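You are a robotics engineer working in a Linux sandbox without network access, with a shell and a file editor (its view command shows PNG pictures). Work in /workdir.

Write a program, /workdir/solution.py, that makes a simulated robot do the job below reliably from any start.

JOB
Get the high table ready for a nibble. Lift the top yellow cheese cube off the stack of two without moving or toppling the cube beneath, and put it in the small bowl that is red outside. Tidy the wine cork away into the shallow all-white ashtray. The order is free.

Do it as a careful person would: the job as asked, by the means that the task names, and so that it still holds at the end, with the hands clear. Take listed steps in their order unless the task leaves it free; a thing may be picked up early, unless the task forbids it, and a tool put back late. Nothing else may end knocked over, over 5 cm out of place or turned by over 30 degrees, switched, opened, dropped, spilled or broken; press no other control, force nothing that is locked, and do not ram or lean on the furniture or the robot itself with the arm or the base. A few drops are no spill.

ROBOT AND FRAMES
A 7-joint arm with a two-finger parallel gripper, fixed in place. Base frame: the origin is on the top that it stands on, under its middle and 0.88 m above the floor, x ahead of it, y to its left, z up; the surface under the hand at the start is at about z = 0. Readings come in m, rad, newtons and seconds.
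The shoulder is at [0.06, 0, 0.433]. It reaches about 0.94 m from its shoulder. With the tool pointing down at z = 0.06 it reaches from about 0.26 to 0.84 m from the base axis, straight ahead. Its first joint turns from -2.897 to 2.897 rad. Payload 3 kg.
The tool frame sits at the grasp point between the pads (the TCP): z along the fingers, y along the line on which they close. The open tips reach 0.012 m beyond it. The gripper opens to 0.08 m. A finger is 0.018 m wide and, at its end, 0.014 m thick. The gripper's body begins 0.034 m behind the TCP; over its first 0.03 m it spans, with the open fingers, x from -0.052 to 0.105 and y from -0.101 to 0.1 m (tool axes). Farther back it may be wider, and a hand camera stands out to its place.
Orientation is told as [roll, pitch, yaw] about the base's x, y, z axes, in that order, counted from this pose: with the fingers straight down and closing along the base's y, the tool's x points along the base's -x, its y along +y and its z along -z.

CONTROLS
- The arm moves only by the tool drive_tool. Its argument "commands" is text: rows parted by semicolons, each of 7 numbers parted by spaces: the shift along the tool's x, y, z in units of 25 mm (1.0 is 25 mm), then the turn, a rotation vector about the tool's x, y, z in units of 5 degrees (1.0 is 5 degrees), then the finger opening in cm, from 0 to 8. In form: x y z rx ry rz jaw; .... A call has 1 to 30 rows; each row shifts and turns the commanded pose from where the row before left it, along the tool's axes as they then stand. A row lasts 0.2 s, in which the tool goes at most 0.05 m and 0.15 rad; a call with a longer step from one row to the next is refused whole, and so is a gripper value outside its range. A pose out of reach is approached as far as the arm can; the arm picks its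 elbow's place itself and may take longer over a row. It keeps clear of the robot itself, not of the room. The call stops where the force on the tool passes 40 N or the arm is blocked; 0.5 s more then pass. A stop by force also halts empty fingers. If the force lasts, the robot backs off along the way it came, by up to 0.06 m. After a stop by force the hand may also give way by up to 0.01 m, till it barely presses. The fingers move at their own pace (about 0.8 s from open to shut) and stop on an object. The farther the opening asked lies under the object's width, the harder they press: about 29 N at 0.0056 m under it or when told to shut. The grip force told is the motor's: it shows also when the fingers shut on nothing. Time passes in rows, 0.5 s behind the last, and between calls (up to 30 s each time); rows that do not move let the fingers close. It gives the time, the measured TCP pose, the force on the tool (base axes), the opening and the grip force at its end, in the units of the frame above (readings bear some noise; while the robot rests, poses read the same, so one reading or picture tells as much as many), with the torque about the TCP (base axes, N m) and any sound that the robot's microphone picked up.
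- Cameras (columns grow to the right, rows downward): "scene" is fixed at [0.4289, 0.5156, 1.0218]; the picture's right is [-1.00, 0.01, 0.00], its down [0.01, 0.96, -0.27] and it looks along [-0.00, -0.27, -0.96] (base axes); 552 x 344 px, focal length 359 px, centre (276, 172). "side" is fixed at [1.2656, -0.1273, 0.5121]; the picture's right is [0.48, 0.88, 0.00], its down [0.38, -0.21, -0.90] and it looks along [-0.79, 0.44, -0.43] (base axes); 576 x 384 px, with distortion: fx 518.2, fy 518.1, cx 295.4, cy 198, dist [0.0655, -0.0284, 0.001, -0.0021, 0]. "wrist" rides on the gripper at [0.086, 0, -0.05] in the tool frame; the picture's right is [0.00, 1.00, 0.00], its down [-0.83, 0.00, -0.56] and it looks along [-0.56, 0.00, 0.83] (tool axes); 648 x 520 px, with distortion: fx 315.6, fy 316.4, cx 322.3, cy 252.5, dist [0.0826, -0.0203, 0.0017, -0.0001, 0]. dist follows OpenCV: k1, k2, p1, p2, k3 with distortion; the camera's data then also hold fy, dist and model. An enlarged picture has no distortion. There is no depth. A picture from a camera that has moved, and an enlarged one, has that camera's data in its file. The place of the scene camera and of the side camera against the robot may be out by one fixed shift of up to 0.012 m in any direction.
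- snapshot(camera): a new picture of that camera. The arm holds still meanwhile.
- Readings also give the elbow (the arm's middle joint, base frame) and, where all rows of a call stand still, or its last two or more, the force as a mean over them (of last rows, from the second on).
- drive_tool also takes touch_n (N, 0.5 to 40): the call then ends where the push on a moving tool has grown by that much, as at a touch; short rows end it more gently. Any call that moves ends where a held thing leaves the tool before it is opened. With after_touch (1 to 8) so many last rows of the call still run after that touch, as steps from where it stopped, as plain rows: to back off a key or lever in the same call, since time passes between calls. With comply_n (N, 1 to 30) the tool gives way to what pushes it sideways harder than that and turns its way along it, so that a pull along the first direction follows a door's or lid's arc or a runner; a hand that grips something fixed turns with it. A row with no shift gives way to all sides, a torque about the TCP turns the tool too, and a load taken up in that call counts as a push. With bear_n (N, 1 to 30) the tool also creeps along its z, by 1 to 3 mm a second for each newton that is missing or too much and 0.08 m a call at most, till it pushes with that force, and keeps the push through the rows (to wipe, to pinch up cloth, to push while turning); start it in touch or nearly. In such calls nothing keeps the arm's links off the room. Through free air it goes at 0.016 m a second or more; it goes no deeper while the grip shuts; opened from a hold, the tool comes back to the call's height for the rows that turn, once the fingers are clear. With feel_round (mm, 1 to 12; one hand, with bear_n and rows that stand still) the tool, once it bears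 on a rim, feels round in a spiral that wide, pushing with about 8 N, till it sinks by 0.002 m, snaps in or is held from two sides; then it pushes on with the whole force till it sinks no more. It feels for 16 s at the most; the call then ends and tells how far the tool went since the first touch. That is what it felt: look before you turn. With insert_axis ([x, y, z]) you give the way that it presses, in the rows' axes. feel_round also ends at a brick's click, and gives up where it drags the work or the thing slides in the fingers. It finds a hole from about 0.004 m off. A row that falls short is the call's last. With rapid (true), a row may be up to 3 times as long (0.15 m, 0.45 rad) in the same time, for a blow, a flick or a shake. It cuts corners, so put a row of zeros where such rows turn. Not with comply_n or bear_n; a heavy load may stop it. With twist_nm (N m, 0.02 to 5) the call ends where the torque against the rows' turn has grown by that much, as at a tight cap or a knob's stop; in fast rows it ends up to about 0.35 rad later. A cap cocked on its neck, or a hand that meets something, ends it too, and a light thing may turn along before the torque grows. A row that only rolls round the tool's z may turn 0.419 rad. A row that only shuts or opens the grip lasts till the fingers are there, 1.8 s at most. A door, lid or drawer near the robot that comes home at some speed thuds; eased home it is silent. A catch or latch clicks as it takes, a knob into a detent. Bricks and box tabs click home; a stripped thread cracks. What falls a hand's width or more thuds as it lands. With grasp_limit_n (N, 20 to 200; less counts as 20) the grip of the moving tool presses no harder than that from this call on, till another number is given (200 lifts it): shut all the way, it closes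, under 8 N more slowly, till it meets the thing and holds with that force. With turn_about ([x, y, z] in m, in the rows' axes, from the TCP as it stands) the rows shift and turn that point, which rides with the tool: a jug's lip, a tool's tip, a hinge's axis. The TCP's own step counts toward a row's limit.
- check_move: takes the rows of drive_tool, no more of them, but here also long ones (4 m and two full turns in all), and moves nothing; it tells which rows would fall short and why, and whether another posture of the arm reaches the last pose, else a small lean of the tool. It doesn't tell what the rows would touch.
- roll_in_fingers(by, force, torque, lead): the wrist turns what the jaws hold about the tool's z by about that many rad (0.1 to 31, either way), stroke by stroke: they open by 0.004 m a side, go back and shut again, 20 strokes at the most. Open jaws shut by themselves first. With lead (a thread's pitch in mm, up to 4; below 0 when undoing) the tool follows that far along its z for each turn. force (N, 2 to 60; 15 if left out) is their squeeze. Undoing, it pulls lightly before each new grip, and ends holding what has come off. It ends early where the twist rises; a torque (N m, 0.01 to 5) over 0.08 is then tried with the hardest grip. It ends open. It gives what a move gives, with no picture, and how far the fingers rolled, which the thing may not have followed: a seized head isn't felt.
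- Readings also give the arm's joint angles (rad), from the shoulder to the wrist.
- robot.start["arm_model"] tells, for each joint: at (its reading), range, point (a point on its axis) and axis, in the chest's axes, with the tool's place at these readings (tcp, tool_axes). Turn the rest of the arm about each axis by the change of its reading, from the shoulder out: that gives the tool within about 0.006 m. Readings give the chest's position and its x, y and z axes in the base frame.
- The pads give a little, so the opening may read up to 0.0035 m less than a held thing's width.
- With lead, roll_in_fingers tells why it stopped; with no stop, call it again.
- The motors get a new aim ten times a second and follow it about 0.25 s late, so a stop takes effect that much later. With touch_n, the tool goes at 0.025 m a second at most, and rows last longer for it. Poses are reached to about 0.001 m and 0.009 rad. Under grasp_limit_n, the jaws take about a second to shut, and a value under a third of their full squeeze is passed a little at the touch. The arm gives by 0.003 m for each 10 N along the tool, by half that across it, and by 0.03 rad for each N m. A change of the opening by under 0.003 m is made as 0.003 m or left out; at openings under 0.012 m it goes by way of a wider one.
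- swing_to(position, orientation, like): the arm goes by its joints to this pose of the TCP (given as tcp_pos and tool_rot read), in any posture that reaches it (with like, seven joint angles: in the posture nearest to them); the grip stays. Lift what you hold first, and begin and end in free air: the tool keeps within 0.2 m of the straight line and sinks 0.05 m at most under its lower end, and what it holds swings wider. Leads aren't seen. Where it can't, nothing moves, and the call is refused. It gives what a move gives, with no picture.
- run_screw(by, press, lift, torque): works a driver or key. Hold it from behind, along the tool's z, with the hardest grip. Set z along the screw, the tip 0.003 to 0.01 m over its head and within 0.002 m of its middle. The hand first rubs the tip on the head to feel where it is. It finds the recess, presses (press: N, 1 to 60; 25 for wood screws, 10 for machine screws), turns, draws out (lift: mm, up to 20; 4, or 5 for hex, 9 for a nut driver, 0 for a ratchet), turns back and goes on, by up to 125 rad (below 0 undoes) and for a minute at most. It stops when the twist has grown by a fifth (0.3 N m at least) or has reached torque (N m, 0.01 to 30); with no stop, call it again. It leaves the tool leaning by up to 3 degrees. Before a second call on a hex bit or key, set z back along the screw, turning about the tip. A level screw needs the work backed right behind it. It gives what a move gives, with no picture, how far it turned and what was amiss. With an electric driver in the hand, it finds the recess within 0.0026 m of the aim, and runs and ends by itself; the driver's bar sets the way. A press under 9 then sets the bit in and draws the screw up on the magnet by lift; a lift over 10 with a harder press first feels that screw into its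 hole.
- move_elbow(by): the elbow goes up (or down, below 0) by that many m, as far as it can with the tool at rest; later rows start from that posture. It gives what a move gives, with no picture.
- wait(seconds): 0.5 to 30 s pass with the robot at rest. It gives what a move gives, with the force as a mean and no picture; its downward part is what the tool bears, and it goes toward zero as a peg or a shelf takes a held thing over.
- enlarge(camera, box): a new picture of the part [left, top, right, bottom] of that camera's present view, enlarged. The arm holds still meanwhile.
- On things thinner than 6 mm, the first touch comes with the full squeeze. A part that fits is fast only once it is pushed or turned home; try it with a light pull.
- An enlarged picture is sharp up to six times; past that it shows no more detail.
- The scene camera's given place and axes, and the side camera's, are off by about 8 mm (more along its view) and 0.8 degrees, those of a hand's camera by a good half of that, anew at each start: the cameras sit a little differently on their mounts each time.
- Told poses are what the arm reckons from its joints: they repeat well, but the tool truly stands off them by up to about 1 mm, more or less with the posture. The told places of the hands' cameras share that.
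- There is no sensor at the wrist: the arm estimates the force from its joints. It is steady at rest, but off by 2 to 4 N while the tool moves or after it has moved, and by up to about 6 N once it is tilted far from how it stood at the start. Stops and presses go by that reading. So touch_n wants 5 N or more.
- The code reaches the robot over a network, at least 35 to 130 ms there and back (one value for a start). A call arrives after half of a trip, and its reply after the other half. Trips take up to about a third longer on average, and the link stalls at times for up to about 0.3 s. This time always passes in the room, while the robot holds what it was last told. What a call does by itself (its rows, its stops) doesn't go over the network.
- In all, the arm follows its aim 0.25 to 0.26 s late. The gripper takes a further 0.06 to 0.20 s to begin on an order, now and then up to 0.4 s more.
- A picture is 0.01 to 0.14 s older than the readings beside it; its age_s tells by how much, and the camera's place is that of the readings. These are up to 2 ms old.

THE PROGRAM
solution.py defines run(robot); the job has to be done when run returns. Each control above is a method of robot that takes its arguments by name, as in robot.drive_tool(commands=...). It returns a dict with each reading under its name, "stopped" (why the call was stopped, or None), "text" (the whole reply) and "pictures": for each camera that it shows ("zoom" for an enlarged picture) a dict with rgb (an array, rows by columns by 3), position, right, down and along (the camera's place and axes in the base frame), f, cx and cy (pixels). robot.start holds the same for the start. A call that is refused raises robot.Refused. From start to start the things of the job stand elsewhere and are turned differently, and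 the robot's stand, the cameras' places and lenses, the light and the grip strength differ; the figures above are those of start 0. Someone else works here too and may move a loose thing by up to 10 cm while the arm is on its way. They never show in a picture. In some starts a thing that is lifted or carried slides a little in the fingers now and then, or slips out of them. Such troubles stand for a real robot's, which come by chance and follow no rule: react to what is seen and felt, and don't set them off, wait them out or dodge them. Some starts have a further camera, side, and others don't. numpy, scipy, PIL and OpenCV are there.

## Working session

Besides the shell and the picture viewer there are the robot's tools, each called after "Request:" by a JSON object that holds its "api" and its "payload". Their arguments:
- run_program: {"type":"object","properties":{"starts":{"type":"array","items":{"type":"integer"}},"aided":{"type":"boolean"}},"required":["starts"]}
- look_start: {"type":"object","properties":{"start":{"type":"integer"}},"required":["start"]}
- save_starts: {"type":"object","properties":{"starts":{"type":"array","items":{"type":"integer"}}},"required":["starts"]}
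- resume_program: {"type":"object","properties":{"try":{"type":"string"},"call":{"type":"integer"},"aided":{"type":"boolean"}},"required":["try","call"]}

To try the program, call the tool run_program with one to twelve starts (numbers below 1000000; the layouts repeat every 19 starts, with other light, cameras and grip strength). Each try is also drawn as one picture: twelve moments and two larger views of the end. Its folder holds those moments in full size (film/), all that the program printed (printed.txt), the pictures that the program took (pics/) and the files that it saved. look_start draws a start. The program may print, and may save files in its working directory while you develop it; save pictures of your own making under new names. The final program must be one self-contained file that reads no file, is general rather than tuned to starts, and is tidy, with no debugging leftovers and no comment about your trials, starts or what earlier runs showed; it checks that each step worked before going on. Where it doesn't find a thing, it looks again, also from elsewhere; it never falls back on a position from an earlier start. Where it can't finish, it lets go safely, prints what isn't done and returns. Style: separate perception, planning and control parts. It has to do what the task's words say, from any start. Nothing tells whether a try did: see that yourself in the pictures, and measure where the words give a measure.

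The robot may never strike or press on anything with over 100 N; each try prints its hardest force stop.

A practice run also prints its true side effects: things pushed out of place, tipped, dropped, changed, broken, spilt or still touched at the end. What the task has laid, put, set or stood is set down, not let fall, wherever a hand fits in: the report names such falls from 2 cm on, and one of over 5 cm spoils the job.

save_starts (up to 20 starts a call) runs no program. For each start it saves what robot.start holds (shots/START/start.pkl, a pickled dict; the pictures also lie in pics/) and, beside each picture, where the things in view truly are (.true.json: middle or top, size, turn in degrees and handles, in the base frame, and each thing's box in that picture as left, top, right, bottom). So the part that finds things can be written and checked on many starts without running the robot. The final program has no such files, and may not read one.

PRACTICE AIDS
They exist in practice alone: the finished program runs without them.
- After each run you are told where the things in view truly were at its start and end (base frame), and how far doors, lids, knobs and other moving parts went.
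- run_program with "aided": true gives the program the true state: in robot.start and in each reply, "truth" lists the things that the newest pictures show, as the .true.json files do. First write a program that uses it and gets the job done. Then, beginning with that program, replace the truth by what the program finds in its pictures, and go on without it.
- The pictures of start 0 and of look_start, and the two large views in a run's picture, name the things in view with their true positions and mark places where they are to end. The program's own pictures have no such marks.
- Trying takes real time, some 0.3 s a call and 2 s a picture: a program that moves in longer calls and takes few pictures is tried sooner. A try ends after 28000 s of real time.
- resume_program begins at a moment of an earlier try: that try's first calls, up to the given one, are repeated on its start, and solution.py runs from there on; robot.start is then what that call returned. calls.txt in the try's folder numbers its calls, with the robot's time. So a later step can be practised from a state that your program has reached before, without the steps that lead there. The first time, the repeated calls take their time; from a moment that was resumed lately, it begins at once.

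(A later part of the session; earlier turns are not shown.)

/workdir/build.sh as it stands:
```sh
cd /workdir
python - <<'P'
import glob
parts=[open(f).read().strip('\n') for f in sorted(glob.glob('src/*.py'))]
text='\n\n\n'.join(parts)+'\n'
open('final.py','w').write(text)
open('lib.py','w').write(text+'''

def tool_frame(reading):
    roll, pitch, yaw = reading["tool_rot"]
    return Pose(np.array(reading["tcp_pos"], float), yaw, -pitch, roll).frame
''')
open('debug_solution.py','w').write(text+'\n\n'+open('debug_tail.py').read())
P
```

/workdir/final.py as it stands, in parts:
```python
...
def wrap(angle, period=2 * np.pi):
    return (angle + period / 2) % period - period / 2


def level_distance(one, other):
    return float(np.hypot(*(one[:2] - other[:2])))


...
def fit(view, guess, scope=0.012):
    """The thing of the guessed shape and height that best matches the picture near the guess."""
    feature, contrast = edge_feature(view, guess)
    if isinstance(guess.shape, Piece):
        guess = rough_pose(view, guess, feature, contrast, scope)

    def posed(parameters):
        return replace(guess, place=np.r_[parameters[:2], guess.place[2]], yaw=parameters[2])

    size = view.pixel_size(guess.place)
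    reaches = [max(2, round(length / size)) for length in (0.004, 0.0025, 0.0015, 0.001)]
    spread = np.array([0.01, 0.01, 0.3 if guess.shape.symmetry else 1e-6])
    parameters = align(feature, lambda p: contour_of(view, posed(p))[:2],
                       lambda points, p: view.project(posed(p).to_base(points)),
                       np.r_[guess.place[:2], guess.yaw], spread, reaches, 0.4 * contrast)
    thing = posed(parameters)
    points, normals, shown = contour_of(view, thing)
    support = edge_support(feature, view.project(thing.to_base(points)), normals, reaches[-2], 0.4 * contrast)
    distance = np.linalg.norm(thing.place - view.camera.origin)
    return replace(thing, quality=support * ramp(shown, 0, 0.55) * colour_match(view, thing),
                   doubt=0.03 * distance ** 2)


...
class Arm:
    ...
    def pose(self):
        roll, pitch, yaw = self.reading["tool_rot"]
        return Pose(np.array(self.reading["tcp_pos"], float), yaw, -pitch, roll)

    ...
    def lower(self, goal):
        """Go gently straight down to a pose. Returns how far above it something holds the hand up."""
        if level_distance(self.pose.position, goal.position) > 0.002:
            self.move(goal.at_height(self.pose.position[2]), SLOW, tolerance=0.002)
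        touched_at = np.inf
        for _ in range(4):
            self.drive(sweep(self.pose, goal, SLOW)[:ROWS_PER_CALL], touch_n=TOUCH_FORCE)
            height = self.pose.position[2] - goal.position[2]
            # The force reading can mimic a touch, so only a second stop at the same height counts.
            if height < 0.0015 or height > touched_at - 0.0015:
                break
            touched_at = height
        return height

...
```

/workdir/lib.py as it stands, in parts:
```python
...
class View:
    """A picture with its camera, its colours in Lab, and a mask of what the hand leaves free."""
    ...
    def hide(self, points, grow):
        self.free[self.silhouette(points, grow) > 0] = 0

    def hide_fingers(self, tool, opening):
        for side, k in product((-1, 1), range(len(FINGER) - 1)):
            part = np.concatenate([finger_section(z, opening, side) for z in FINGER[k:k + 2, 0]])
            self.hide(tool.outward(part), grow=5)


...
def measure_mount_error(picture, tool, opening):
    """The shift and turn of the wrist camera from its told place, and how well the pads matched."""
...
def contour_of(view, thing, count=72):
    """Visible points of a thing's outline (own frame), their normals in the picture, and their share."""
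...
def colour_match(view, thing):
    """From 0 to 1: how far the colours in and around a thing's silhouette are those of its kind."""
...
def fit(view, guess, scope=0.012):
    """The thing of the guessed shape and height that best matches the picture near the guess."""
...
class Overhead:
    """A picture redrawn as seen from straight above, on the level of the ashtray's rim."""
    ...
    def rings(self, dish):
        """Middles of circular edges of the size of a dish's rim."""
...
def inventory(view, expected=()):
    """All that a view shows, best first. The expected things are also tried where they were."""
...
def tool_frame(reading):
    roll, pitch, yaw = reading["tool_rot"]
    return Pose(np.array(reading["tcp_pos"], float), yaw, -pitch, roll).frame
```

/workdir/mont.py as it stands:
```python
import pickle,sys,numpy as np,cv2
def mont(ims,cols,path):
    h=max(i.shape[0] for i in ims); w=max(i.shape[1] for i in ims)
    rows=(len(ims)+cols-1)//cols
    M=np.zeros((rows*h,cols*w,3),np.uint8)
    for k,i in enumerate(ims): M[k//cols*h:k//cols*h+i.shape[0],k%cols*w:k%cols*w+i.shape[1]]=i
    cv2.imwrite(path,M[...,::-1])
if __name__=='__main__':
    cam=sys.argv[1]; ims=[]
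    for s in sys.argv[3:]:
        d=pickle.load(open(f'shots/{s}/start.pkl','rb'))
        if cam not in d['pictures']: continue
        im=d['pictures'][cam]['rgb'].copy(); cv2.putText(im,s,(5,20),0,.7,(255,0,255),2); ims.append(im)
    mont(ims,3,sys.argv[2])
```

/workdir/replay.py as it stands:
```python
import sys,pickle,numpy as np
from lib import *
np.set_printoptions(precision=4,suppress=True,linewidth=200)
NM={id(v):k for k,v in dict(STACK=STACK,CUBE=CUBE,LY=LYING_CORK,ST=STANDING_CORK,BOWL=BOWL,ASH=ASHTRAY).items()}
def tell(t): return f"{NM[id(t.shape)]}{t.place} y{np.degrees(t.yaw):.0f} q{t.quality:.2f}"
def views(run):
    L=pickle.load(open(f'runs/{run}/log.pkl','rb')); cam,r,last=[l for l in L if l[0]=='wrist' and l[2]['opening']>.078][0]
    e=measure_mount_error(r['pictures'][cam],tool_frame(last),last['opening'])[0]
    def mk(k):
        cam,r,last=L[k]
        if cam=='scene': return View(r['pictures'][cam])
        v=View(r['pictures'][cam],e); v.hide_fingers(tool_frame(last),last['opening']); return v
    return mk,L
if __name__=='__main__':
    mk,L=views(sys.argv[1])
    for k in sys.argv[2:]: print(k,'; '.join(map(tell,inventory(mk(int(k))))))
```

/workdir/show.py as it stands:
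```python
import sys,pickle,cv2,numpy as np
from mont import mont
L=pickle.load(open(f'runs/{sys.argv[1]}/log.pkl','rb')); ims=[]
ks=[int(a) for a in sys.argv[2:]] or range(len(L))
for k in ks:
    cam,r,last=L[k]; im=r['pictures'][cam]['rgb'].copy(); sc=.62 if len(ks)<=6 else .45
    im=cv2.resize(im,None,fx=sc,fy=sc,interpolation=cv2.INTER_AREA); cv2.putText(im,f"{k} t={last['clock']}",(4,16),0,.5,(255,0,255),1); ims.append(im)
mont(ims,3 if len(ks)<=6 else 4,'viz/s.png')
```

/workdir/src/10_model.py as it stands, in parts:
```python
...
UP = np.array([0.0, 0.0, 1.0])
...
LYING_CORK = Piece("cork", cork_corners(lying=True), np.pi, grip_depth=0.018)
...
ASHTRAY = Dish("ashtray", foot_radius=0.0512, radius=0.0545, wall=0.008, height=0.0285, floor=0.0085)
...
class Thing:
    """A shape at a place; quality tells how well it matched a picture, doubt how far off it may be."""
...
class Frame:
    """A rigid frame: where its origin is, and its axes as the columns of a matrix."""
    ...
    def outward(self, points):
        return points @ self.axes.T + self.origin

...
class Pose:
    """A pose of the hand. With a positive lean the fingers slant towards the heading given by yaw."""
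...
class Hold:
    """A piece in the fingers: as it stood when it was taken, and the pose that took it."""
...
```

Request:
{"api": "run_program", "payload": {"starts": [613,614,615,616,617,618,620,621,622,623,624,625]}}

```text
start 613: the program ran to its end; ended at 63 s after 46 calls; force stops 0; side effects: none; picture: runs/019_start613/film.png
truly, at the start (base frame, m): hard cheese cube middle [0.407, 0.238, 0.036], turned 132.0 degrees; ramekin middle [0.714, 0.346, 0.021], turned 43.0 degrees; wine cork middle [0.278, 0.337, 0.01], turned 132.0 degrees; white ashtray middle [0.348, 0.433, 0.014], turned 80.0 degrees; hard cheese cube middle [0.407, 0.238, 0.012], turned 132.0 degrees
truly, at the end (base frame, m): hard cheese cube middle [0.713, 0.346, 0.017], turned 118.0 degrees; ramekin middle [0.714, 0.346, 0.021], turned 43.0 degrees; wine cork middle [0.34, 0.425, 0.018], turned 147.0 degrees; white ashtray middle [0.348, 0.433, 0.014], turned 80.0 degrees; hard cheese cube middle [0.407, 0.238, 0.012], turned 132.0 degrees
truly, parts that move: far beige bar stool seat turns from 0 (shut) to 360 (open) degrees: 0 at the start, 0 to 0 on the way, 0 at the end; near beige bar stool seat turns from 0 (shut) to 360 (open) degrees: 0 at the start, 0 to 0 on the way, 0 at the end
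The cheese is in the bowl.
The cork is in the ashtray.

start 614: the program ran to its end; ended at 67 s after 47 calls; force stops 0; side effects: none; picture: runs/019_start614/film.png
truly, at the start (base frame, m): hard cheese cube middle [0.397, 0.235, 0.036], turned 128.0 degrees; ramekin middle [0.547, 0.199, 0.021], turned 35.0 degrees; wine cork middle [0.275, 0.343, 0.01], turned 128.0 degrees; white ashtray middle [0.584, 0.607, 0.014], turned -154.0 degrees; hard cheese cube middle [0.397, 0.235, 0.012], turned 128.0 degrees
truly, at the end (base frame, m): hard cheese cube middle [0.545, 0.198, 0.017], turned 112.0 degrees; ramekin middle [0.547, 0.199, 0.021], turned 35.0 degrees; wine cork middle [0.582, 0.607, 0.019], turned 140.0 degrees; white ashtray middle [0.584, 0.607, 0.014], turned -154.0 degrees; hard cheese cube middle [0.397, 0.235, 0.012], turned 128.0 degrees
truly, parts that move: far beige bar stool seat turns from 0 (shut) to 360 (open) degrees: 0 at the start, 0 to 0 on the way, 0 at the end; near beige bar stool seat turns from 0 (shut) to 360 (open) degrees: 0 at the start, 0 to 0 on the way, 0 at the end
The cheese is in the bowl.
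The cork is in the ashtray.

start 615: the program ran to its end; ended at 63 s after 46 calls; force stops 0; side effects: none; picture: runs/019_start615/film.png
truly, at the start (base frame, m): hard cheese cube middle [0.425, 0.271, 0.036], turned 133.0 degrees; ramekin middle [0.537, 0.389, 0.021], turned 97.0 degrees; wine cork middle [0.295, 0.368, 0.01], turned 133.0 degrees; white ashtray middle [0.516, 0.591, 0.014], turned -41.0 degrees; hard cheese cube middle [0.425, 0.271, 0.012], turned 133.0 degrees
truly, at the end (base frame, m): hard cheese cube middle [0.538, 0.391, 0.017], turned 131.0 degrees; ramekin middle [0.537, 0.39, 0.021], turned 98.0 degrees; wine cork middle [0.516, 0.591, 0.019], turned 143.0 degrees; white ashtray middle [0.516, 0.591, 0.014], turned -41.0 degrees; hard cheese cube middle [0.425, 0.271, 0.012], turned 133.0 degrees
truly, parts that move: far beige bar stool seat turns from 0 (shut) to 360 (open) degrees: 0 at the start, 0 to 0 on the way, 0 at the end; near beige bar stool seat turns from 0 (shut) to 360 (open) degrees: 0 at the start, 0 to 0 on the way, 0 at the end
The cheese is in the bowl.
The cork is in the ashtray.

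start 616: the program ran to its end; ended at 92 s after 61 calls; force stops 0; side effects: none; picture: runs/019_start616/film.png
truly, at the start (base frame, m): hard cheese cube middle [0.343, 0.246, 0.036], turned 138.0 degrees; ramekin middle [0.599, 0.418, 0.021], turned 102.0 degrees; wine cork middle [0.204, 0.33, 0.01], turned 138.0 degrees; white ashtray middle [0.354, 0.6, 0.014], turned -166.0 degrees; hard cheese cube middle [0.343, 0.246, 0.012], turned 138.0 degrees
truly, at the end (base frame, m): hard cheese cube middle [0.599, 0.418, 0.017], turned 128.0 degrees; ramekin middle [0.599, 0.418, 0.021], turned 102.0 degrees; wine cork middle [0.353, 0.599, 0.019], turned 65.0 degrees; white ashtray middle [0.354, 0.601, 0.014], turned -166.0 degrees; hard cheese cube middle [0.343, 0.246, 0.012], turned 138.0 degrees
truly, parts that move: near beige bar stool seat turns from 0 (shut) to 360 (open) degrees: 0 at the start, 0 to 0 on the way, 0 at the end; far beige bar stool seat turns from 0 (shut) to 360 (open) degrees: 0 at the start, 0 to 0 on the way, 0 at the end
The cheese is in the bowl.
The cork is in the ashtray.

start 617: the program ran to its end; ended at 65 s after 46 calls; force stops 0; side effects: none; picture: runs/019_start617/film.png
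truly, at the start (base frame, m): hard cheese cube middle [0.408, 0.278, 0.036], turned 138.0 degrees; ramekin middle [0.682, 0.549, 0.021], turned 112.0 degrees; wine cork middle [0.27, 0.363, 0.01], turned 138.0 degrees; white ashtray middle [0.465, 0.63, 0.014], turned -31.0 degrees; hard cheese cube middle [0.408, 0.278, 0.012], turned 138.0 degrees
truly, at the end (base frame, m): hard cheese cube middle [0.683, 0.55, 0.017], turned 132.0 degrees; ramekin middle [0.682, 0.549, 0.021], turned 112.0 degrees; wine cork middle [0.464, 0.629, 0.019], turned 147.0 degrees; white ashtray middle [0.465, 0.63, 0.014], turned -31.0 degrees; hard cheese cube middle [0.408, 0.278, 0.012], turned 138.0 degrees
truly, parts that move: near beige bar stool seat turns from 0 (shut) to 360 (open) degrees: 0 at the start, 0 to 0 on the way, 0 at the end; far beige bar stool seat turns from 0 (shut) to 360 (open) degrees: 0 at the start, 0 to 0 on the way, 0 at the end
The cheese is in the bowl.
The cork is in the ashtray.

start 618: the program ran to its end; ended at 68 s after 47 calls; force stops 0; side effects: none; picture: runs/019_start618/film.png
truly, at the start (base frame, m): hard cheese cube middle [0.352, 0.256, 0.036], turned 140.0 degrees; ramekin middle [0.589, 0.228, 0.021], turned -170.0 degrees; wine cork middle [0.211, 0.336, 0.01], turned 140.0 degrees; white ashtray middle [0.412, 0.517, 0.014], turned 42.0 degrees; hard cheese cube middle [0.352, 0.256, 0.012], turned 140.0 degrees
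truly, at the end (base frame, m): hard cheese cube middle [0.588, 0.227, 0.017], turned 113.0 degrees; ramekin middle [0.589, 0.228, 0.021], turned -170.0 degrees; wine cork middle [0.412, 0.516, 0.018], turned 146.0 degrees; white ashtray middle [0.412, 0.517, 0.014], turned 42.0 degrees; hard cheese cube middle [0.352, 0.256, 0.012], turned 140.0 degrees
truly, parts that move: far beige bar stool seat turns from 0 (shut) to 360 (open) degrees: 0 at the start, 0 to 0 on the way, 0 at the end; near beige bar stool seat turns from 0 (shut) to 360 (open) degrees: 0 at the start, 0 to 0 on the way, 0 at the end
The cheese is in the bowl.
The cork is in the ashtray.

start 620: the program ran to its end; ended at 68 s after 46 calls; force stops 0; side effects: none; picture: runs/019_start620/film.png
truly, at the start (base frame, m): hard cheese cube middle [0.365, 0.285, 0.036], turned 137.0 degrees; ramekin middle [0.697, 0.413, 0.021], turned 67.0 degrees; wine cork middle [0.229, 0.374, 0.01], turned 137.0 degrees; white ashtray middle [0.487, 0.586, 0.014], turned -177.0 degrees; hard cheese cube middle [0.365, 0.285, 0.012], turned 137.0 degrees
truly, at the end (base frame, m): hard cheese cube middle [0.696, 0.413, 0.017], turned 123.0 degrees; ramekin middle [0.697, 0.413, 0.021], turned 67.0 degrees; wine cork middle [0.486, 0.583, 0.019], turned 144.0 degrees; white ashtray middle [0.487, 0.586, 0.014], turned -177.0 degrees; hard cheese cube middle [0.365, 0.285, 0.012], turned 137.0 degrees
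truly, parts that move: near black bar stool seat turns from 0 (shut) to 360 (open) degrees: -0 at the start, -0 to -0 on the way, -0 at the end; far beige bar stool seat turns from 0 (shut) to 360 (open) degrees: 0 at the start, 0 to 0 on the way, 0 at the end; near beige bar stool seat turns from 0 (shut) to 360 (open) degrees: 0 at the start, 0 to 0 on the way, 0 at the end
The cheese is in the bowl.
The cork is in the ashtray.

start 621: the program ran to its end; ended at 63 s after 47 calls; force stops 0; side effects: none; picture: runs/019_start621/film.png
truly, at the start (base frame, m): hard cheese cube middle [0.337, 0.272, 0.036], turned 141.0 degrees; ramekin middle [0.377, 0.368, 0.021], turned -159.0 degrees; wine cork middle [0.194, 0.349, 0.01], turned 141.0 degrees; white ashtray middle [0.328, 0.533, 0.014], turned -110.0 degrees; hard cheese cube middle [0.337, 0.272, 0.012], turned 141.0 degrees
truly, at the end (base frame, m): hard cheese cube middle [0.376, 0.367, 0.017], turned 140.0 degrees; ramekin middle [0.377, 0.368, 0.021], turned -159.0 degrees; wine cork middle [0.327, 0.531, 0.018], turned 154.0 degrees; white ashtray middle [0.328, 0.533, 0.014], turned -110.0 degrees; hard cheese cube middle [0.337, 0.272, 0.012], turned 141.0 degrees
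truly, parts that move: far beige bar stool seat turns from 0 (shut) to 360 (open) degrees: 0 at the start, 0 to 0 on the way, 0 at the end; near beige bar stool seat turns from 0 (shut) to 360 (open) degrees: 0 at the start, 0 to 0 on the way, 0 at the end
The cheese is in the bowl.
The cork is in the ashtray.

start 622: the program ran to its end; ended at 68 s after 46 calls; force stops 0; side effects: none; picture: runs/019_start622/film.png
truly, at the start (base frame, m): hard cheese cube middle [0.406, 0.28, 0.036], turned 139.0 degrees; ramekin middle [0.703, 0.49, 0.021], turned 4.0 degrees; wine cork middle [0.266, 0.363, 0.01], turned 139.0 degrees; white ashtray middle [0.42, 0.574, 0.014], turned 166.0 degrees; hard cheese cube middle [0.406, 0.28, 0.012], turned 139.0 degrees
truly, at the end (base frame, m): hard cheese cube middle [0.702, 0.49, 0.017], turned 127.0 degrees; ramekin middle [0.703, 0.49, 0.021], turned 4.0 degrees; wine cork middle [0.42, 0.573, 0.018], turned 149.0 degrees; white ashtray middle [0.42, 0.574, 0.014], turned 166.0 degrees; hard cheese cube middle [0.406, 0.28, 0.012], turned 139.0 degrees
truly, parts that move: far beige bar stool seat turns from 0 (shut) to 360 (open) degrees: 0 at the start, 0 to 0 on the way, 0 at the end; near beige bar stool seat turns from 0 (shut) to 360 (open) degrees: 0 at the start, 0 to 0 on the way, 0 at the end
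The cheese is in the bowl.
The cork is in the ashtray.

start 623: the program ran to its end; ended at 70 s after 47 calls; force stops 0; side effects: none; picture: runs/019_start623/film.png
truly, at the start (base frame, m): hard cheese cube middle [0.365, 0.254, 0.036], turned 132.0 degrees; ramekin middle [0.744, 0.3, 0.021], turned 102.0 degrees; wine cork middle [0.237, 0.354, 0.01], turned 132.0 degrees; white ashtray middle [0.317, 0.594, 0.014], turned -29.0 degrees; hard cheese cube middle [0.365, 0.254, 0.012], turned 132.0 degrees
truly, at the end (base frame, m): hard cheese cube middle [0.742, 0.301, 0.017], turned 114.0 degrees; ramekin middle [0.744, 0.3, 0.021], turned 102.0 degrees; wine cork middle [0.316, 0.592, 0.019], turned 157.0 degrees; white ashtray middle [0.317, 0.594, 0.014], turned -29.0 degrees; hard cheese cube middle [0.365, 0.254, 0.012], turned 132.0 degrees
truly, parts that move: near black bar stool seat turns from 0 (shut) to 360 (open) degrees: -0 at the start, -0 to -0 on the way, -0 at the end; near beige bar stool seat turns from 0 (shut) to 360 (open) degrees: 0 at the start, 0 to 0 on the way, 0 at the end; far beige bar stool seat turns from 0 (shut) to 360 (open) degrees: 0 at the start, 0 to 0 on the way, 0 at the end
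The cheese is in the bowl.
The cork is in the ashtray.

start 624: the program ran to its end; ended at 63 s after 46 calls; force stops 0; side effects: none; picture: runs/019_start624/film.png
truly, at the start (base frame, m): hard cheese cube middle [0.365, 0.286, 0.036], turned 141.0 degrees; ramekin middle [0.567, 0.437, 0.021], turned -43.0 degrees; wine cork middle [0.222, 0.363, 0.01], turned 141.0 degrees; white ashtray middle [0.343, 0.442, 0.014], turned -109.0 degrees; hard cheese cube middle [0.365, 0.286, 0.012], turned 141.0 degrees
truly, at the end (base frame, m): hard cheese cube middle [0.567, 0.436, 0.017], turned 131.0 degrees; ramekin middle [0.567, 0.437, 0.021], turned -43.0 degrees; wine cork middle [0.342, 0.442, 0.019], turned 148.0 degrees; white ashtray middle [0.343, 0.442, 0.014], turned -109.0 degrees; hard cheese cube middle [0.365, 0.286, 0.012], turned 141.0 degrees
truly, parts that move: far beige bar stool seat turns from 0 (shut) to 360 (open) degrees: 0 at the start, 0 to 0 on the way, 0 at the end; near beige bar stool seat turns from 0 (shut) to 360 (open) degrees: 0 at the start, 0 to 0 on the way, 0 at the end
The cheese is in the bowl.
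The cork is in the ashtray.

start 625: the program ran to its end; ended at 65 s after 47 calls; force stops 0; side effects: none; picture: runs/019_start625/film.png
truly, at the start (base frame, m): hard cheese cube middle [0.394, 0.232, 0.036], turned 129.0 degrees; ramekin middle [0.593, 0.259, 0.021], turned 12.0 degrees; wine cork middle [0.27, 0.337, 0.01], turned 129.0 degrees; white ashtray middle [0.204, 0.444, 0.014], turned 142.0 degrees; hard cheese cube middle [0.394, 0.232, 0.012], turned 129.0 degrees
truly, at the end (base frame, m): hard cheese cube middle [0.593, 0.26, 0.017], turned 116.0 degrees; ramekin middle [0.593, 0.259, 0.021], turned 12.0 degrees; wine cork middle [0.203, 0.443, 0.018], turned 163.0 degrees; white ashtray middle [0.204, 0.444, 0.014], turned 142.0 degrees; hard cheese cube middle [0.394, 0.232, 0.012], turned 129.0 degrees
truly, parts that move: far beige bar stool seat turns from 0 (shut) to 360 (open) degrees: 0 at the start, 0 to 0 on the way, 0 at the end; near beige bar stool seat turns from 0 (shut) to 360 (open) degrees: 0 at the start, 0 to 0 on the way, 0 at the end
The cheese is in the bowl.
The cork is in the ashtray.
```

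```bash
cd /workdir && for d in runs/01[5-9]_*; do echo "$(grep -c snapshot $d/calls.txt) $d"; done | sort -n | awk '{c[$1]++; if($1>15) print} END {for(k in c) print "n",k,c[k]}'; python - <<'E'
import glob,cv2,numpy as np
fs=sorted(glob.glob('runs/019_start616/pics/*_wrist.png'))[1:]
ims=[cv2.resize(cv2.imread(f),None,fx=.36,fy=.36,interpolation=cv2.INTER_AREA) for f in fs]
for f,im in zip(fs,ims): cv2.putText(im,f.split('/')[-1][:3],(4,16),0,.5,(255,0,255),1)
ims+= [np.zeros_like(ims[0])]*(-len(ims)%5)
cv2.imwrite('viz/s616.png',cv2.vconcat([cv2.hconcat(ims[i:i+5]) for i in range(0,len(ims),5)]))
E
cmp final.py solution.py && echo same
```

```text
16 runs/015_start407
16 runs/017_start277190
16 runs/018_start607
18 runs/018_start606
18 runs/019_start616
19 runs/016_start208441
19 runs/017_start456001
n 15 53
n 16 3
n 18 2
n 19 2
same
```

View /workdir/viz/s616.png

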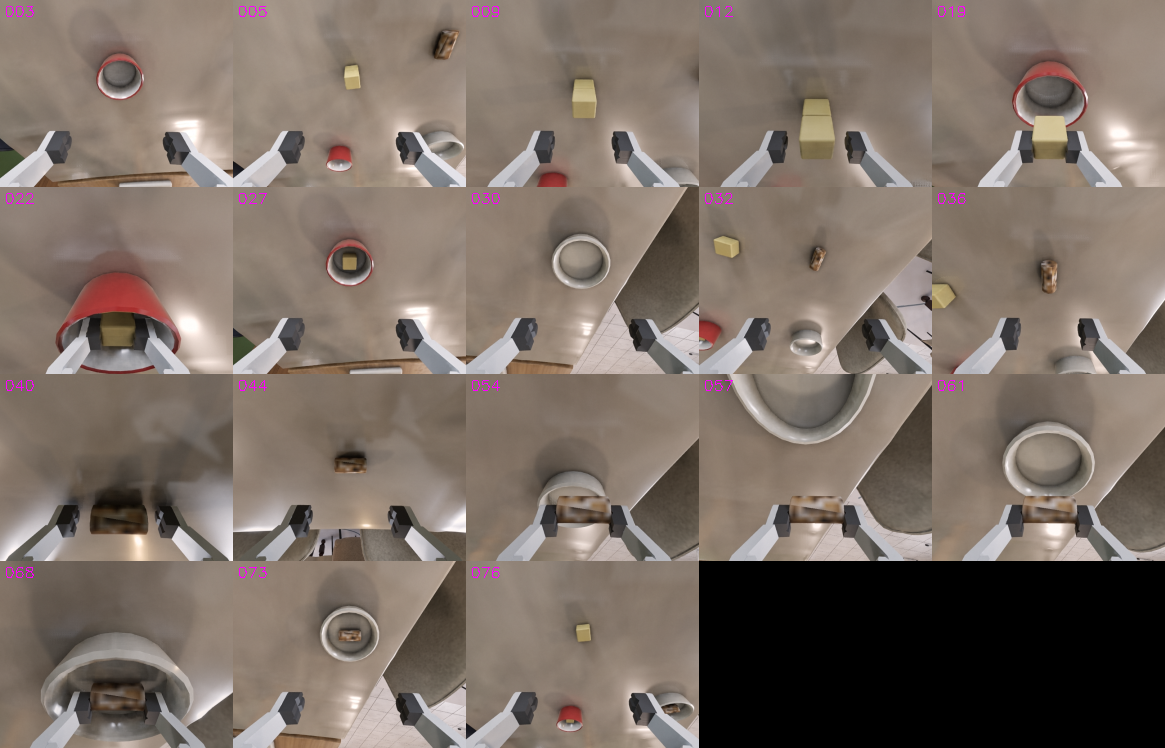

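```bash
cd /workdir && cp final.py final_v60.py && cp debug_solution.py solution.py
```

```text
(no output)
```

Request:
{"api": "run_program", "payload": {"starts": [616,606]}}

```text
start 616: the program ran to its end; ended at 84 s after 52 calls; force stops 0; side effects: none; picture: runs/020_start616/film.png
truly, at the start (base frame, m): hard cheese cube middle [0.343, 0.246, 0.036], turned 138.0 degrees; ramekin middle [0.599, 0.418, 0.021], turned 102.0 degrees; wine cork middle [0.204, 0.33, 0.01], turned 138.0 degrees; white ashtray middle [0.354, 0.6, 0.014], turned -166.0 degrees; hard cheese cube middle [0.343, 0.246, 0.012], turned 138.0 degrees
truly, at the end (base frame, m): hard cheese cube middle [0.6, 0.419, 0.017], turned 130.0 degrees; ramekin middle [0.599, 0.418, 0.021], turned 102.0 degrees; wine cork middle [0.352, 0.601, 0.019], turned -27.0 degrees; white ashtray middle [0.354, 0.6, 0.014], turned -166.0 degrees; hard cheese cube middle [0.343, 0.246, 0.012], turned 138.0 degrees
truly, parts that move: near beige bar stool seat turns from 0 (shut) to 360 (open) degrees: 0 at the start, 0 to 0 on the way, 0 at the end; far beige bar stool seat turns from 0 (shut) to 360 (open) degrees: 0 at the start, 0 to 0 on the way, 0 at the end
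The cheese is in the bowl.
still_sees false cork
The cork is in the ashtray.
pics 16 clock 83.9

start 606: the program ran to its end; ended at 71 s after 52 calls; force stops 0; side effects: none; picture: runs/020_start606/film.png
truly, at the start (base frame, m): hard cheese cube middle [0.394, 0.232, 0.036], turned 129.0 degrees; ramekin middle [0.593, 0.259, 0.021], turned 12.0 degrees; wine cork middle [0.27, 0.337, 0.01], turned 129.0 degrees; white ashtray middle [0.204, 0.444, 0.014], turned 142.0 degrees; hard cheese cube middle [0.394, 0.232, 0.012], turned 129.0 degrees
truly, at the end (base frame, m): hard cheese cube middle [0.592, 0.26, 0.017], turned 116.0 degrees; ramekin middle [0.593, 0.259, 0.021], turned 12.0 degrees; wine cork middle [0.203, 0.442, 0.018], turned 163.0 degrees; white ashtray middle [0.204, 0.444, 0.014], turned 142.0 degrees; hard cheese cube middle [0.394, 0.232, 0.012], turned 129.0 degrees
truly, parts that move: far beige bar stool seat turns from 0 (shut) to 360 (open) degrees: 0 at the start, 0 to 0 on the way, 0 at the end; near beige bar stool seat turns from 0 (shut) to 360 (open) degrees: 0 at the start, 0 to 0 on the way, 0 at the end
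The cheese is in the bowl.
The cork is in the ashtray.
pics 18 clock 71.0
```

```bash
cd /workdir && cp final.py solution.py; for s in 616 606; do echo == $s; grep -E "^snap|sees" runs/020_start$s/trace.txt | paste -sd' ' | sed 's/snap /\nsnap /g' | cut -c1-330 | tail -n 14; done
```

```text
== 616
snap 2 wrist    sees STACK[0.3435 0.2469 0.    ] y48 q1.00 0.3s 
snap 3 wrist    still_sees True 
snap 4 wrist    sees BOWL[0.5996 0.4187 0.    ] y-0 q0.89 0.3s 
snap 5 wrist    still_sees True 
snap 6 wrist    sees BOWL[0.6009 0.4188 0.    ] y0 q0.93; CUBE[0.6011 0.4189 0.005 ] y40 q0.83 0.5s 
snap 7 wrist    sees ASHTRAY[0.3542 0.5997 0.    ] y-0 q0.80 0.2s 
snap 8 wrist    sees CUBE[0.3426 0.2464 0.    ] y48 q1.00; BOWL[0.6011 0.4177 0.    ] y0 q0.87; LYING_CORK[0.2047 0.331  0.    ] y47 q0.85; ASHTRAY[0.3547 0.5991 0.    ] y0 q0.73 0.5s 
snap 9 wrist    sees LYING_CORK[0.2029 0.3309 0.    ] y47 q0.99 0.3s 
snap 10 wrist    still_sees False 
snap 11 wrist    sees LYING_CORK[0.2024 0.3312 0.    ] y47 q0.97 0.3s 
snap 12 wrist    sees ASHTRAY[0.3538 0.5996 0.    ] y0 q0.75 0.2s 
snap 13 wrist    still_sees True 
snap 14 wrist    sees LYING_CORK[0.3529 0.6019 0.0085] y64 q1.00; ASHTRAY[0.3537 0.6001 0.    ] y0 q0.76 0.3s 
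snap 15 wrist    sees CUBE[0.3437 0.2468 0.    ] y48 q1.00; BOWL[0.6019 0.4175 0.    ] y-0 q1.00; ASHTRAY[0.3554 0.5994 0.    ] y0 q0.95; LYING_CORK[0.355  0.5992 0.0085] y65 q0.76; CUBE[0.6027 0.4177 0.005 ] y39 q0.63 0.7s
== 606
snap 4 wrist    sees BOWL[0.5925 0.2587 0.    ] y-0 q0.89 0.3s 
snap 5 wrist    still_sees True 
snap 6 wrist    sees BOWL[0.5934 0.2588 0.    ] y-0 q0.94; CUBE[0.5925 0.2595 0.005 ] y26 q0.82 0.5s 
snap 7 wrist    sees  0.4s 
snap 8 scene 
snap 9 wrist    sees STACK[0.4148 0.2357 0.    ] y44 q1.00; CUBE[0.6142 0.2664 0.005 ] y27 q1.00; LYING_CORK[0.2923 0.341  0.    ] y46 q0.98; ASHTRAY[0.2246 0.4491 0.    ] y0 q0.97; BOWL[0.6154 0.2617 0.    ] y0 q0.71 0.7s    sees CUBE[0.3941 0.2323 0.    ] y40 q0.93; LYING_CORK[0.2696 0.3378 0.    ] y36 q0.90; ASHTRAY[0.2037 0.
snap 10 wrist    sees LYING_CORK[0.2694 0.3382 0.    ] y37 q0.74; ASHTRAY[0.2045 0.444  0.    ] y0 q0.72 0.4s 
snap 11 wrist    sees CUBE[0.3935 0.2328 0.    ] y40 q1.00; LYING_CORK[0.2696 0.3363 0.    ] y40 q0.88; ASHTRAY[0.204  0.4426 0.    ] y0 q0.72 0.4s 
snap 12 wrist    sees CUBE[0.3933 0.2329 0.    ] y39 q1.00; LYING_CORK[0.2698 0.3376 0.    ] y39 q0.84; ASHTRAY[0.2048 0.4425 0.    ] y0 q0.70; BOWL[0.588  0.2601 0.    ] y-0 q0.47 0.4s 
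snap 13 wrist    still_sees True 
snap 14 wrist    sees ASHTRAY[0.2041 0.4435 0.    ] y0 q0.73 0.3s 
snap 15 wrist    still_sees True 
snap 16 wrist    sees LYING_CORK[0.2029 0.4416 0.0085] y72 q0.98; ASHTRAY[0.2041 0.4435 0.    ] y0 q0.75 0.4s 
snap 17 wrist    sees BOWL[0.5914 0.2592 0.    ] y-0 q1.00; CUBE[0.394  0.2324 0.    ] y40 q1.00; CUBE[0.5917 0.2599 0.005 ] y24 q0.91 0.5s
```

```bash
cd /workdir && cat > t616.py <<'E'
import json,glob
from replay import *
from PIL import Image
L=pickle.load(open('runs/020_start616/log.pkl','rb')); cam,r,last=L[0]
p0=r['pictures']['wrist']; T0=tool_frame(last); C0=View(p0).camera
e=measure_mount_error(p0,T0,last['opening'])[0]
def load(n):
    d=json.load(open(f'runs/019_start616/pics/{n}_wrist.json')); d['rgb']=np.array(Image.open(f'runs/019_start616/pics/{n}_wrist.png').convert('RGB')); return d
def tool(p):
    C=View(p).camera; A=C.axes@C0.axes.T
    return Frame(C.origin+A@(T0.origin-C0.origin),A@T0.axes)
def view(n,op):
    p=load(n); v=View(p,e); v.hide_fingers(tool(p),op); return v,tool(p)
if __name__=='__main__':
  for n,op in (('030',.08),('032',.08),('036',.045),('044',.065),('054',.042),('057',.042),('061',.042)):
    v,T=view(n,op)
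    print(n,T.origin,'; '.join(tell(t)+' d%.4f s%.2f'%(t.doubt,contour_of(v,t)[2]) for t in inventory(v,[Thing(ASHTRAY,np.array([.354,.6,0]))])))
E
python t616.py; grep -B3 -A3 "snap 7" runs/020_start606/trace.txt | cut -c1-250; head -n 2 runs/020_start606/trace.txt; python show.py 020_start606 7 10
```

```text
030 [0.3442 0.5867 0.1696] ASH[0.3539 0.5992 0.    ] y-0 q0.75 d0.0017 s1.00
032 [0.2026 0.321  0.1687] CUBE[0.3421 0.2463 0.    ] y48 q1.00 d0.0023 s1.00; LY[0.2043 0.3308 0.    ] y47 q0.84 d0.0017 s1.00; ASH[0.3538 0.5978 0.    ] y0 q0.76 d0.0062 s1.00
036 [0.2043 0.3315 0.0896] CUBE[0.3424 0.246  0.    ] y48 q1.00 d0.0017 s0.56; LY[0.2036 0.3304 0.    ] y48 q0.85 d0.0008 s1.00
044 [0.2044 0.3306 0.0894] LY[0.2027 0.3308 0.    ] y48 q0.98 d0.0008 s1.00
054 [0.3107 0.5409 0.0899] ASH[0.3534 0.5982 0.    ] y0 q0.74 d0.0013 s0.76
057 [0.3822 0.6893 0.0887] ASH[0.3539 0.601  0.    ] y-0 q0.48 d0.0006 s0.43
061 [0.354  0.6016 0.0901] ASH[0.3537 0.5994 0.    ] y-0 q0.76 d0.0008 s1.00
snap 6 wrist
   sees BOWL[0.5934 0.2588 0.    ] y-0 q0.94; CUBE[0.5925 0.2595 0.005 ] y26 q0.82 0.5s
drive_tool 16 {} 34.5 [0.2342, 0.5455, 0.1699] [0.0, 0.005, 1.255] F [0.7, -1.9, -0.8] w 0.0795 0.1 None []
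snap 7 wrist
   sees  0.4s
drive_tool 8 {} 37.1 [0.1881, 0.3987, 0.3293] [0.002, -0.007, 1.269] F [0.6, -0.8, -0.6] w 0.0795 0.1 None []
snap 8 scene
   sees STACK[0.4147 0.2373 0.    ] y36 q1.00; LYING_CORK[0.2928 0.3414 0.    ] y44 q0.99; BOWL[0.6143 0.2617 0.    ] y0 q0.76; ASHTRAY[0.2361 0.5538 0.    ] y0 q0.71 0.6s
   sees STACK[0.3941 0.2326 0.    ] y39 q1.00; BOWL[0.5918 0.2598 0.    ] y0 q0.99 0.7s
```

View /workdir/viz/s.png

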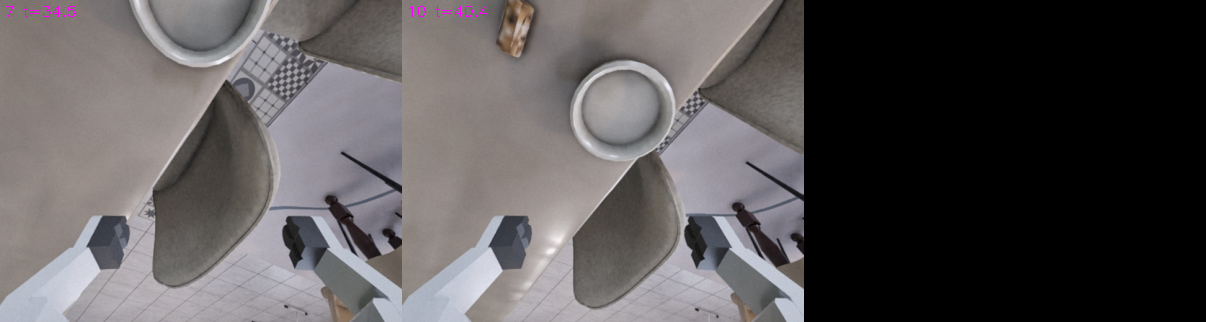

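```bash
cd /workdir && cat > t616b.py <<'E'
from t616 import *
def rep(v,exp): return '; '.join(tell(t)+' d%.4f s%.2f'%(t.doubt,contour_of(v,t)[2]) for t in inventory(v,exp))
A=lambda x,y: Thing(ASHTRAY,np.array([x,y,0.]))
if __name__=='__main__':
  rng=np.random.default_rng(0)
  for k in range(8):
    v,T=view('036',.045+rng.normal()*.0002); print('036',rep(v,[A(.3539+rng.normal()*.0005,.5992+rng.normal()*.0005)])[100:])
  v,T=view('040',.065); g=Pose(T.origin,np.arctan2(-T.axes[1,0],-T.axes[0,0]))
  h=Hold(Thing(LYING_CORK,np.array([.2027,.3308,0]),np.radians(48)),g)
  v,T=view('054',.042); load=T.outward(h.corners); v.hide(np.r_[load,load-UP*.012],grow=10)
  print('054',rep(v,[A(.3107,.5409)]))
  o=Overhead(v); print(o.rings(ASHTRAY))
  for t in (A(.354,.6),A(.382,.689),A(.3107,.5409)):
    f=fit(v,t); print(tell(f),contour_of(v,f)[2],colour_match(v,f))
  v,T=view('036',.045); print(Overhead(v).rings(ASHTRAY))
  for t in (A(.354,.6),A(.3107,.5409)):
    f=fit(v,t); print(tell(f),contour_of(v,f)[2],colour_match(v,f),f.doubt)
E
python t616b.py
```

```text
036 
036 
036 
036 
036 
036 
036 
036 
054 
[[0.342  0.58   0.0285]
 [0.328  0.544  0.0285]]
ASH[0.3534 0.5982 0.    ] y0 q0.63 0.3611111111111111 1.0
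ASH[0.3817 0.6891 0.    ] y0 q0.42 0.4305555555555556 1.0
ASH[0.3105 0.541  0.    ] y-0 q0.11 0.7569444444444444 1.0
[[0.314  0.542  0.0285]
 [0.31   0.506  0.0285]]
ASH[0.3557 0.5998 0.    ] y-0 q0.40 0.2847222222222222 1.0 0.005190614693859193
ASH[0.3089 0.5376 0.    ] y-0 q0.50 0.5138888888888888 1.0 0.0035462868195430763
```

```bash
cd /workdir && python - <<'E'
def sub(p,a,b):
    s=open(p).read(); assert s.count(a)==1,(p,a); open(p,'w').write(s.replace(a,b))
import glob
p=[f for f in glob.glob('src/*.py') if 'doubt=0.03 * distance ** 2)' in open(f).read()][0]
sub(p,'doubt=0.03 * distance ** 2)','doubt=0.03 * distance ** 2 / max(shown, 0.1))')
sub('src/50_control.py','''        if level_distance(self.pose.position, goal.position) > 0.002:
''','''        turn = abs(wrap(goal.yaw - self.pose.yaw)) + abs(goal.lean - self.pose.lean)
        if turn > 0.04 or level_distance(self.pose.position, goal.position) > 0.002:
''')
E
sh build.sh && cp final.py solution.py && diff final_v60.py solution.py; python t616b.py | tail -n 2
```

```text
525c525
<                    doubt=0.03 * distance ** 2)
---
>                    doubt=0.03 * distance ** 2 / max(shown, 0.1))
875c875,876
<         if level_distance(self.pose.position, goal.position) > 0.002:
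---
>         turn = abs(wrap(goal.yaw - self.pose.yaw)) + abs(goal.lean - self.pose.lean)
>         if turn > 0.04 or level_distance(self.pose.position, goal.position) > 0.002:
ASH[0.3557 0.5998 0.    ] y-0 q0.40 0.2847222222222222 1.0 0.01823045160770058
ASH[0.3089 0.5376 0.    ] y-0 q0.50 0.5138888888888888 1.0 0.006900882459651392
```

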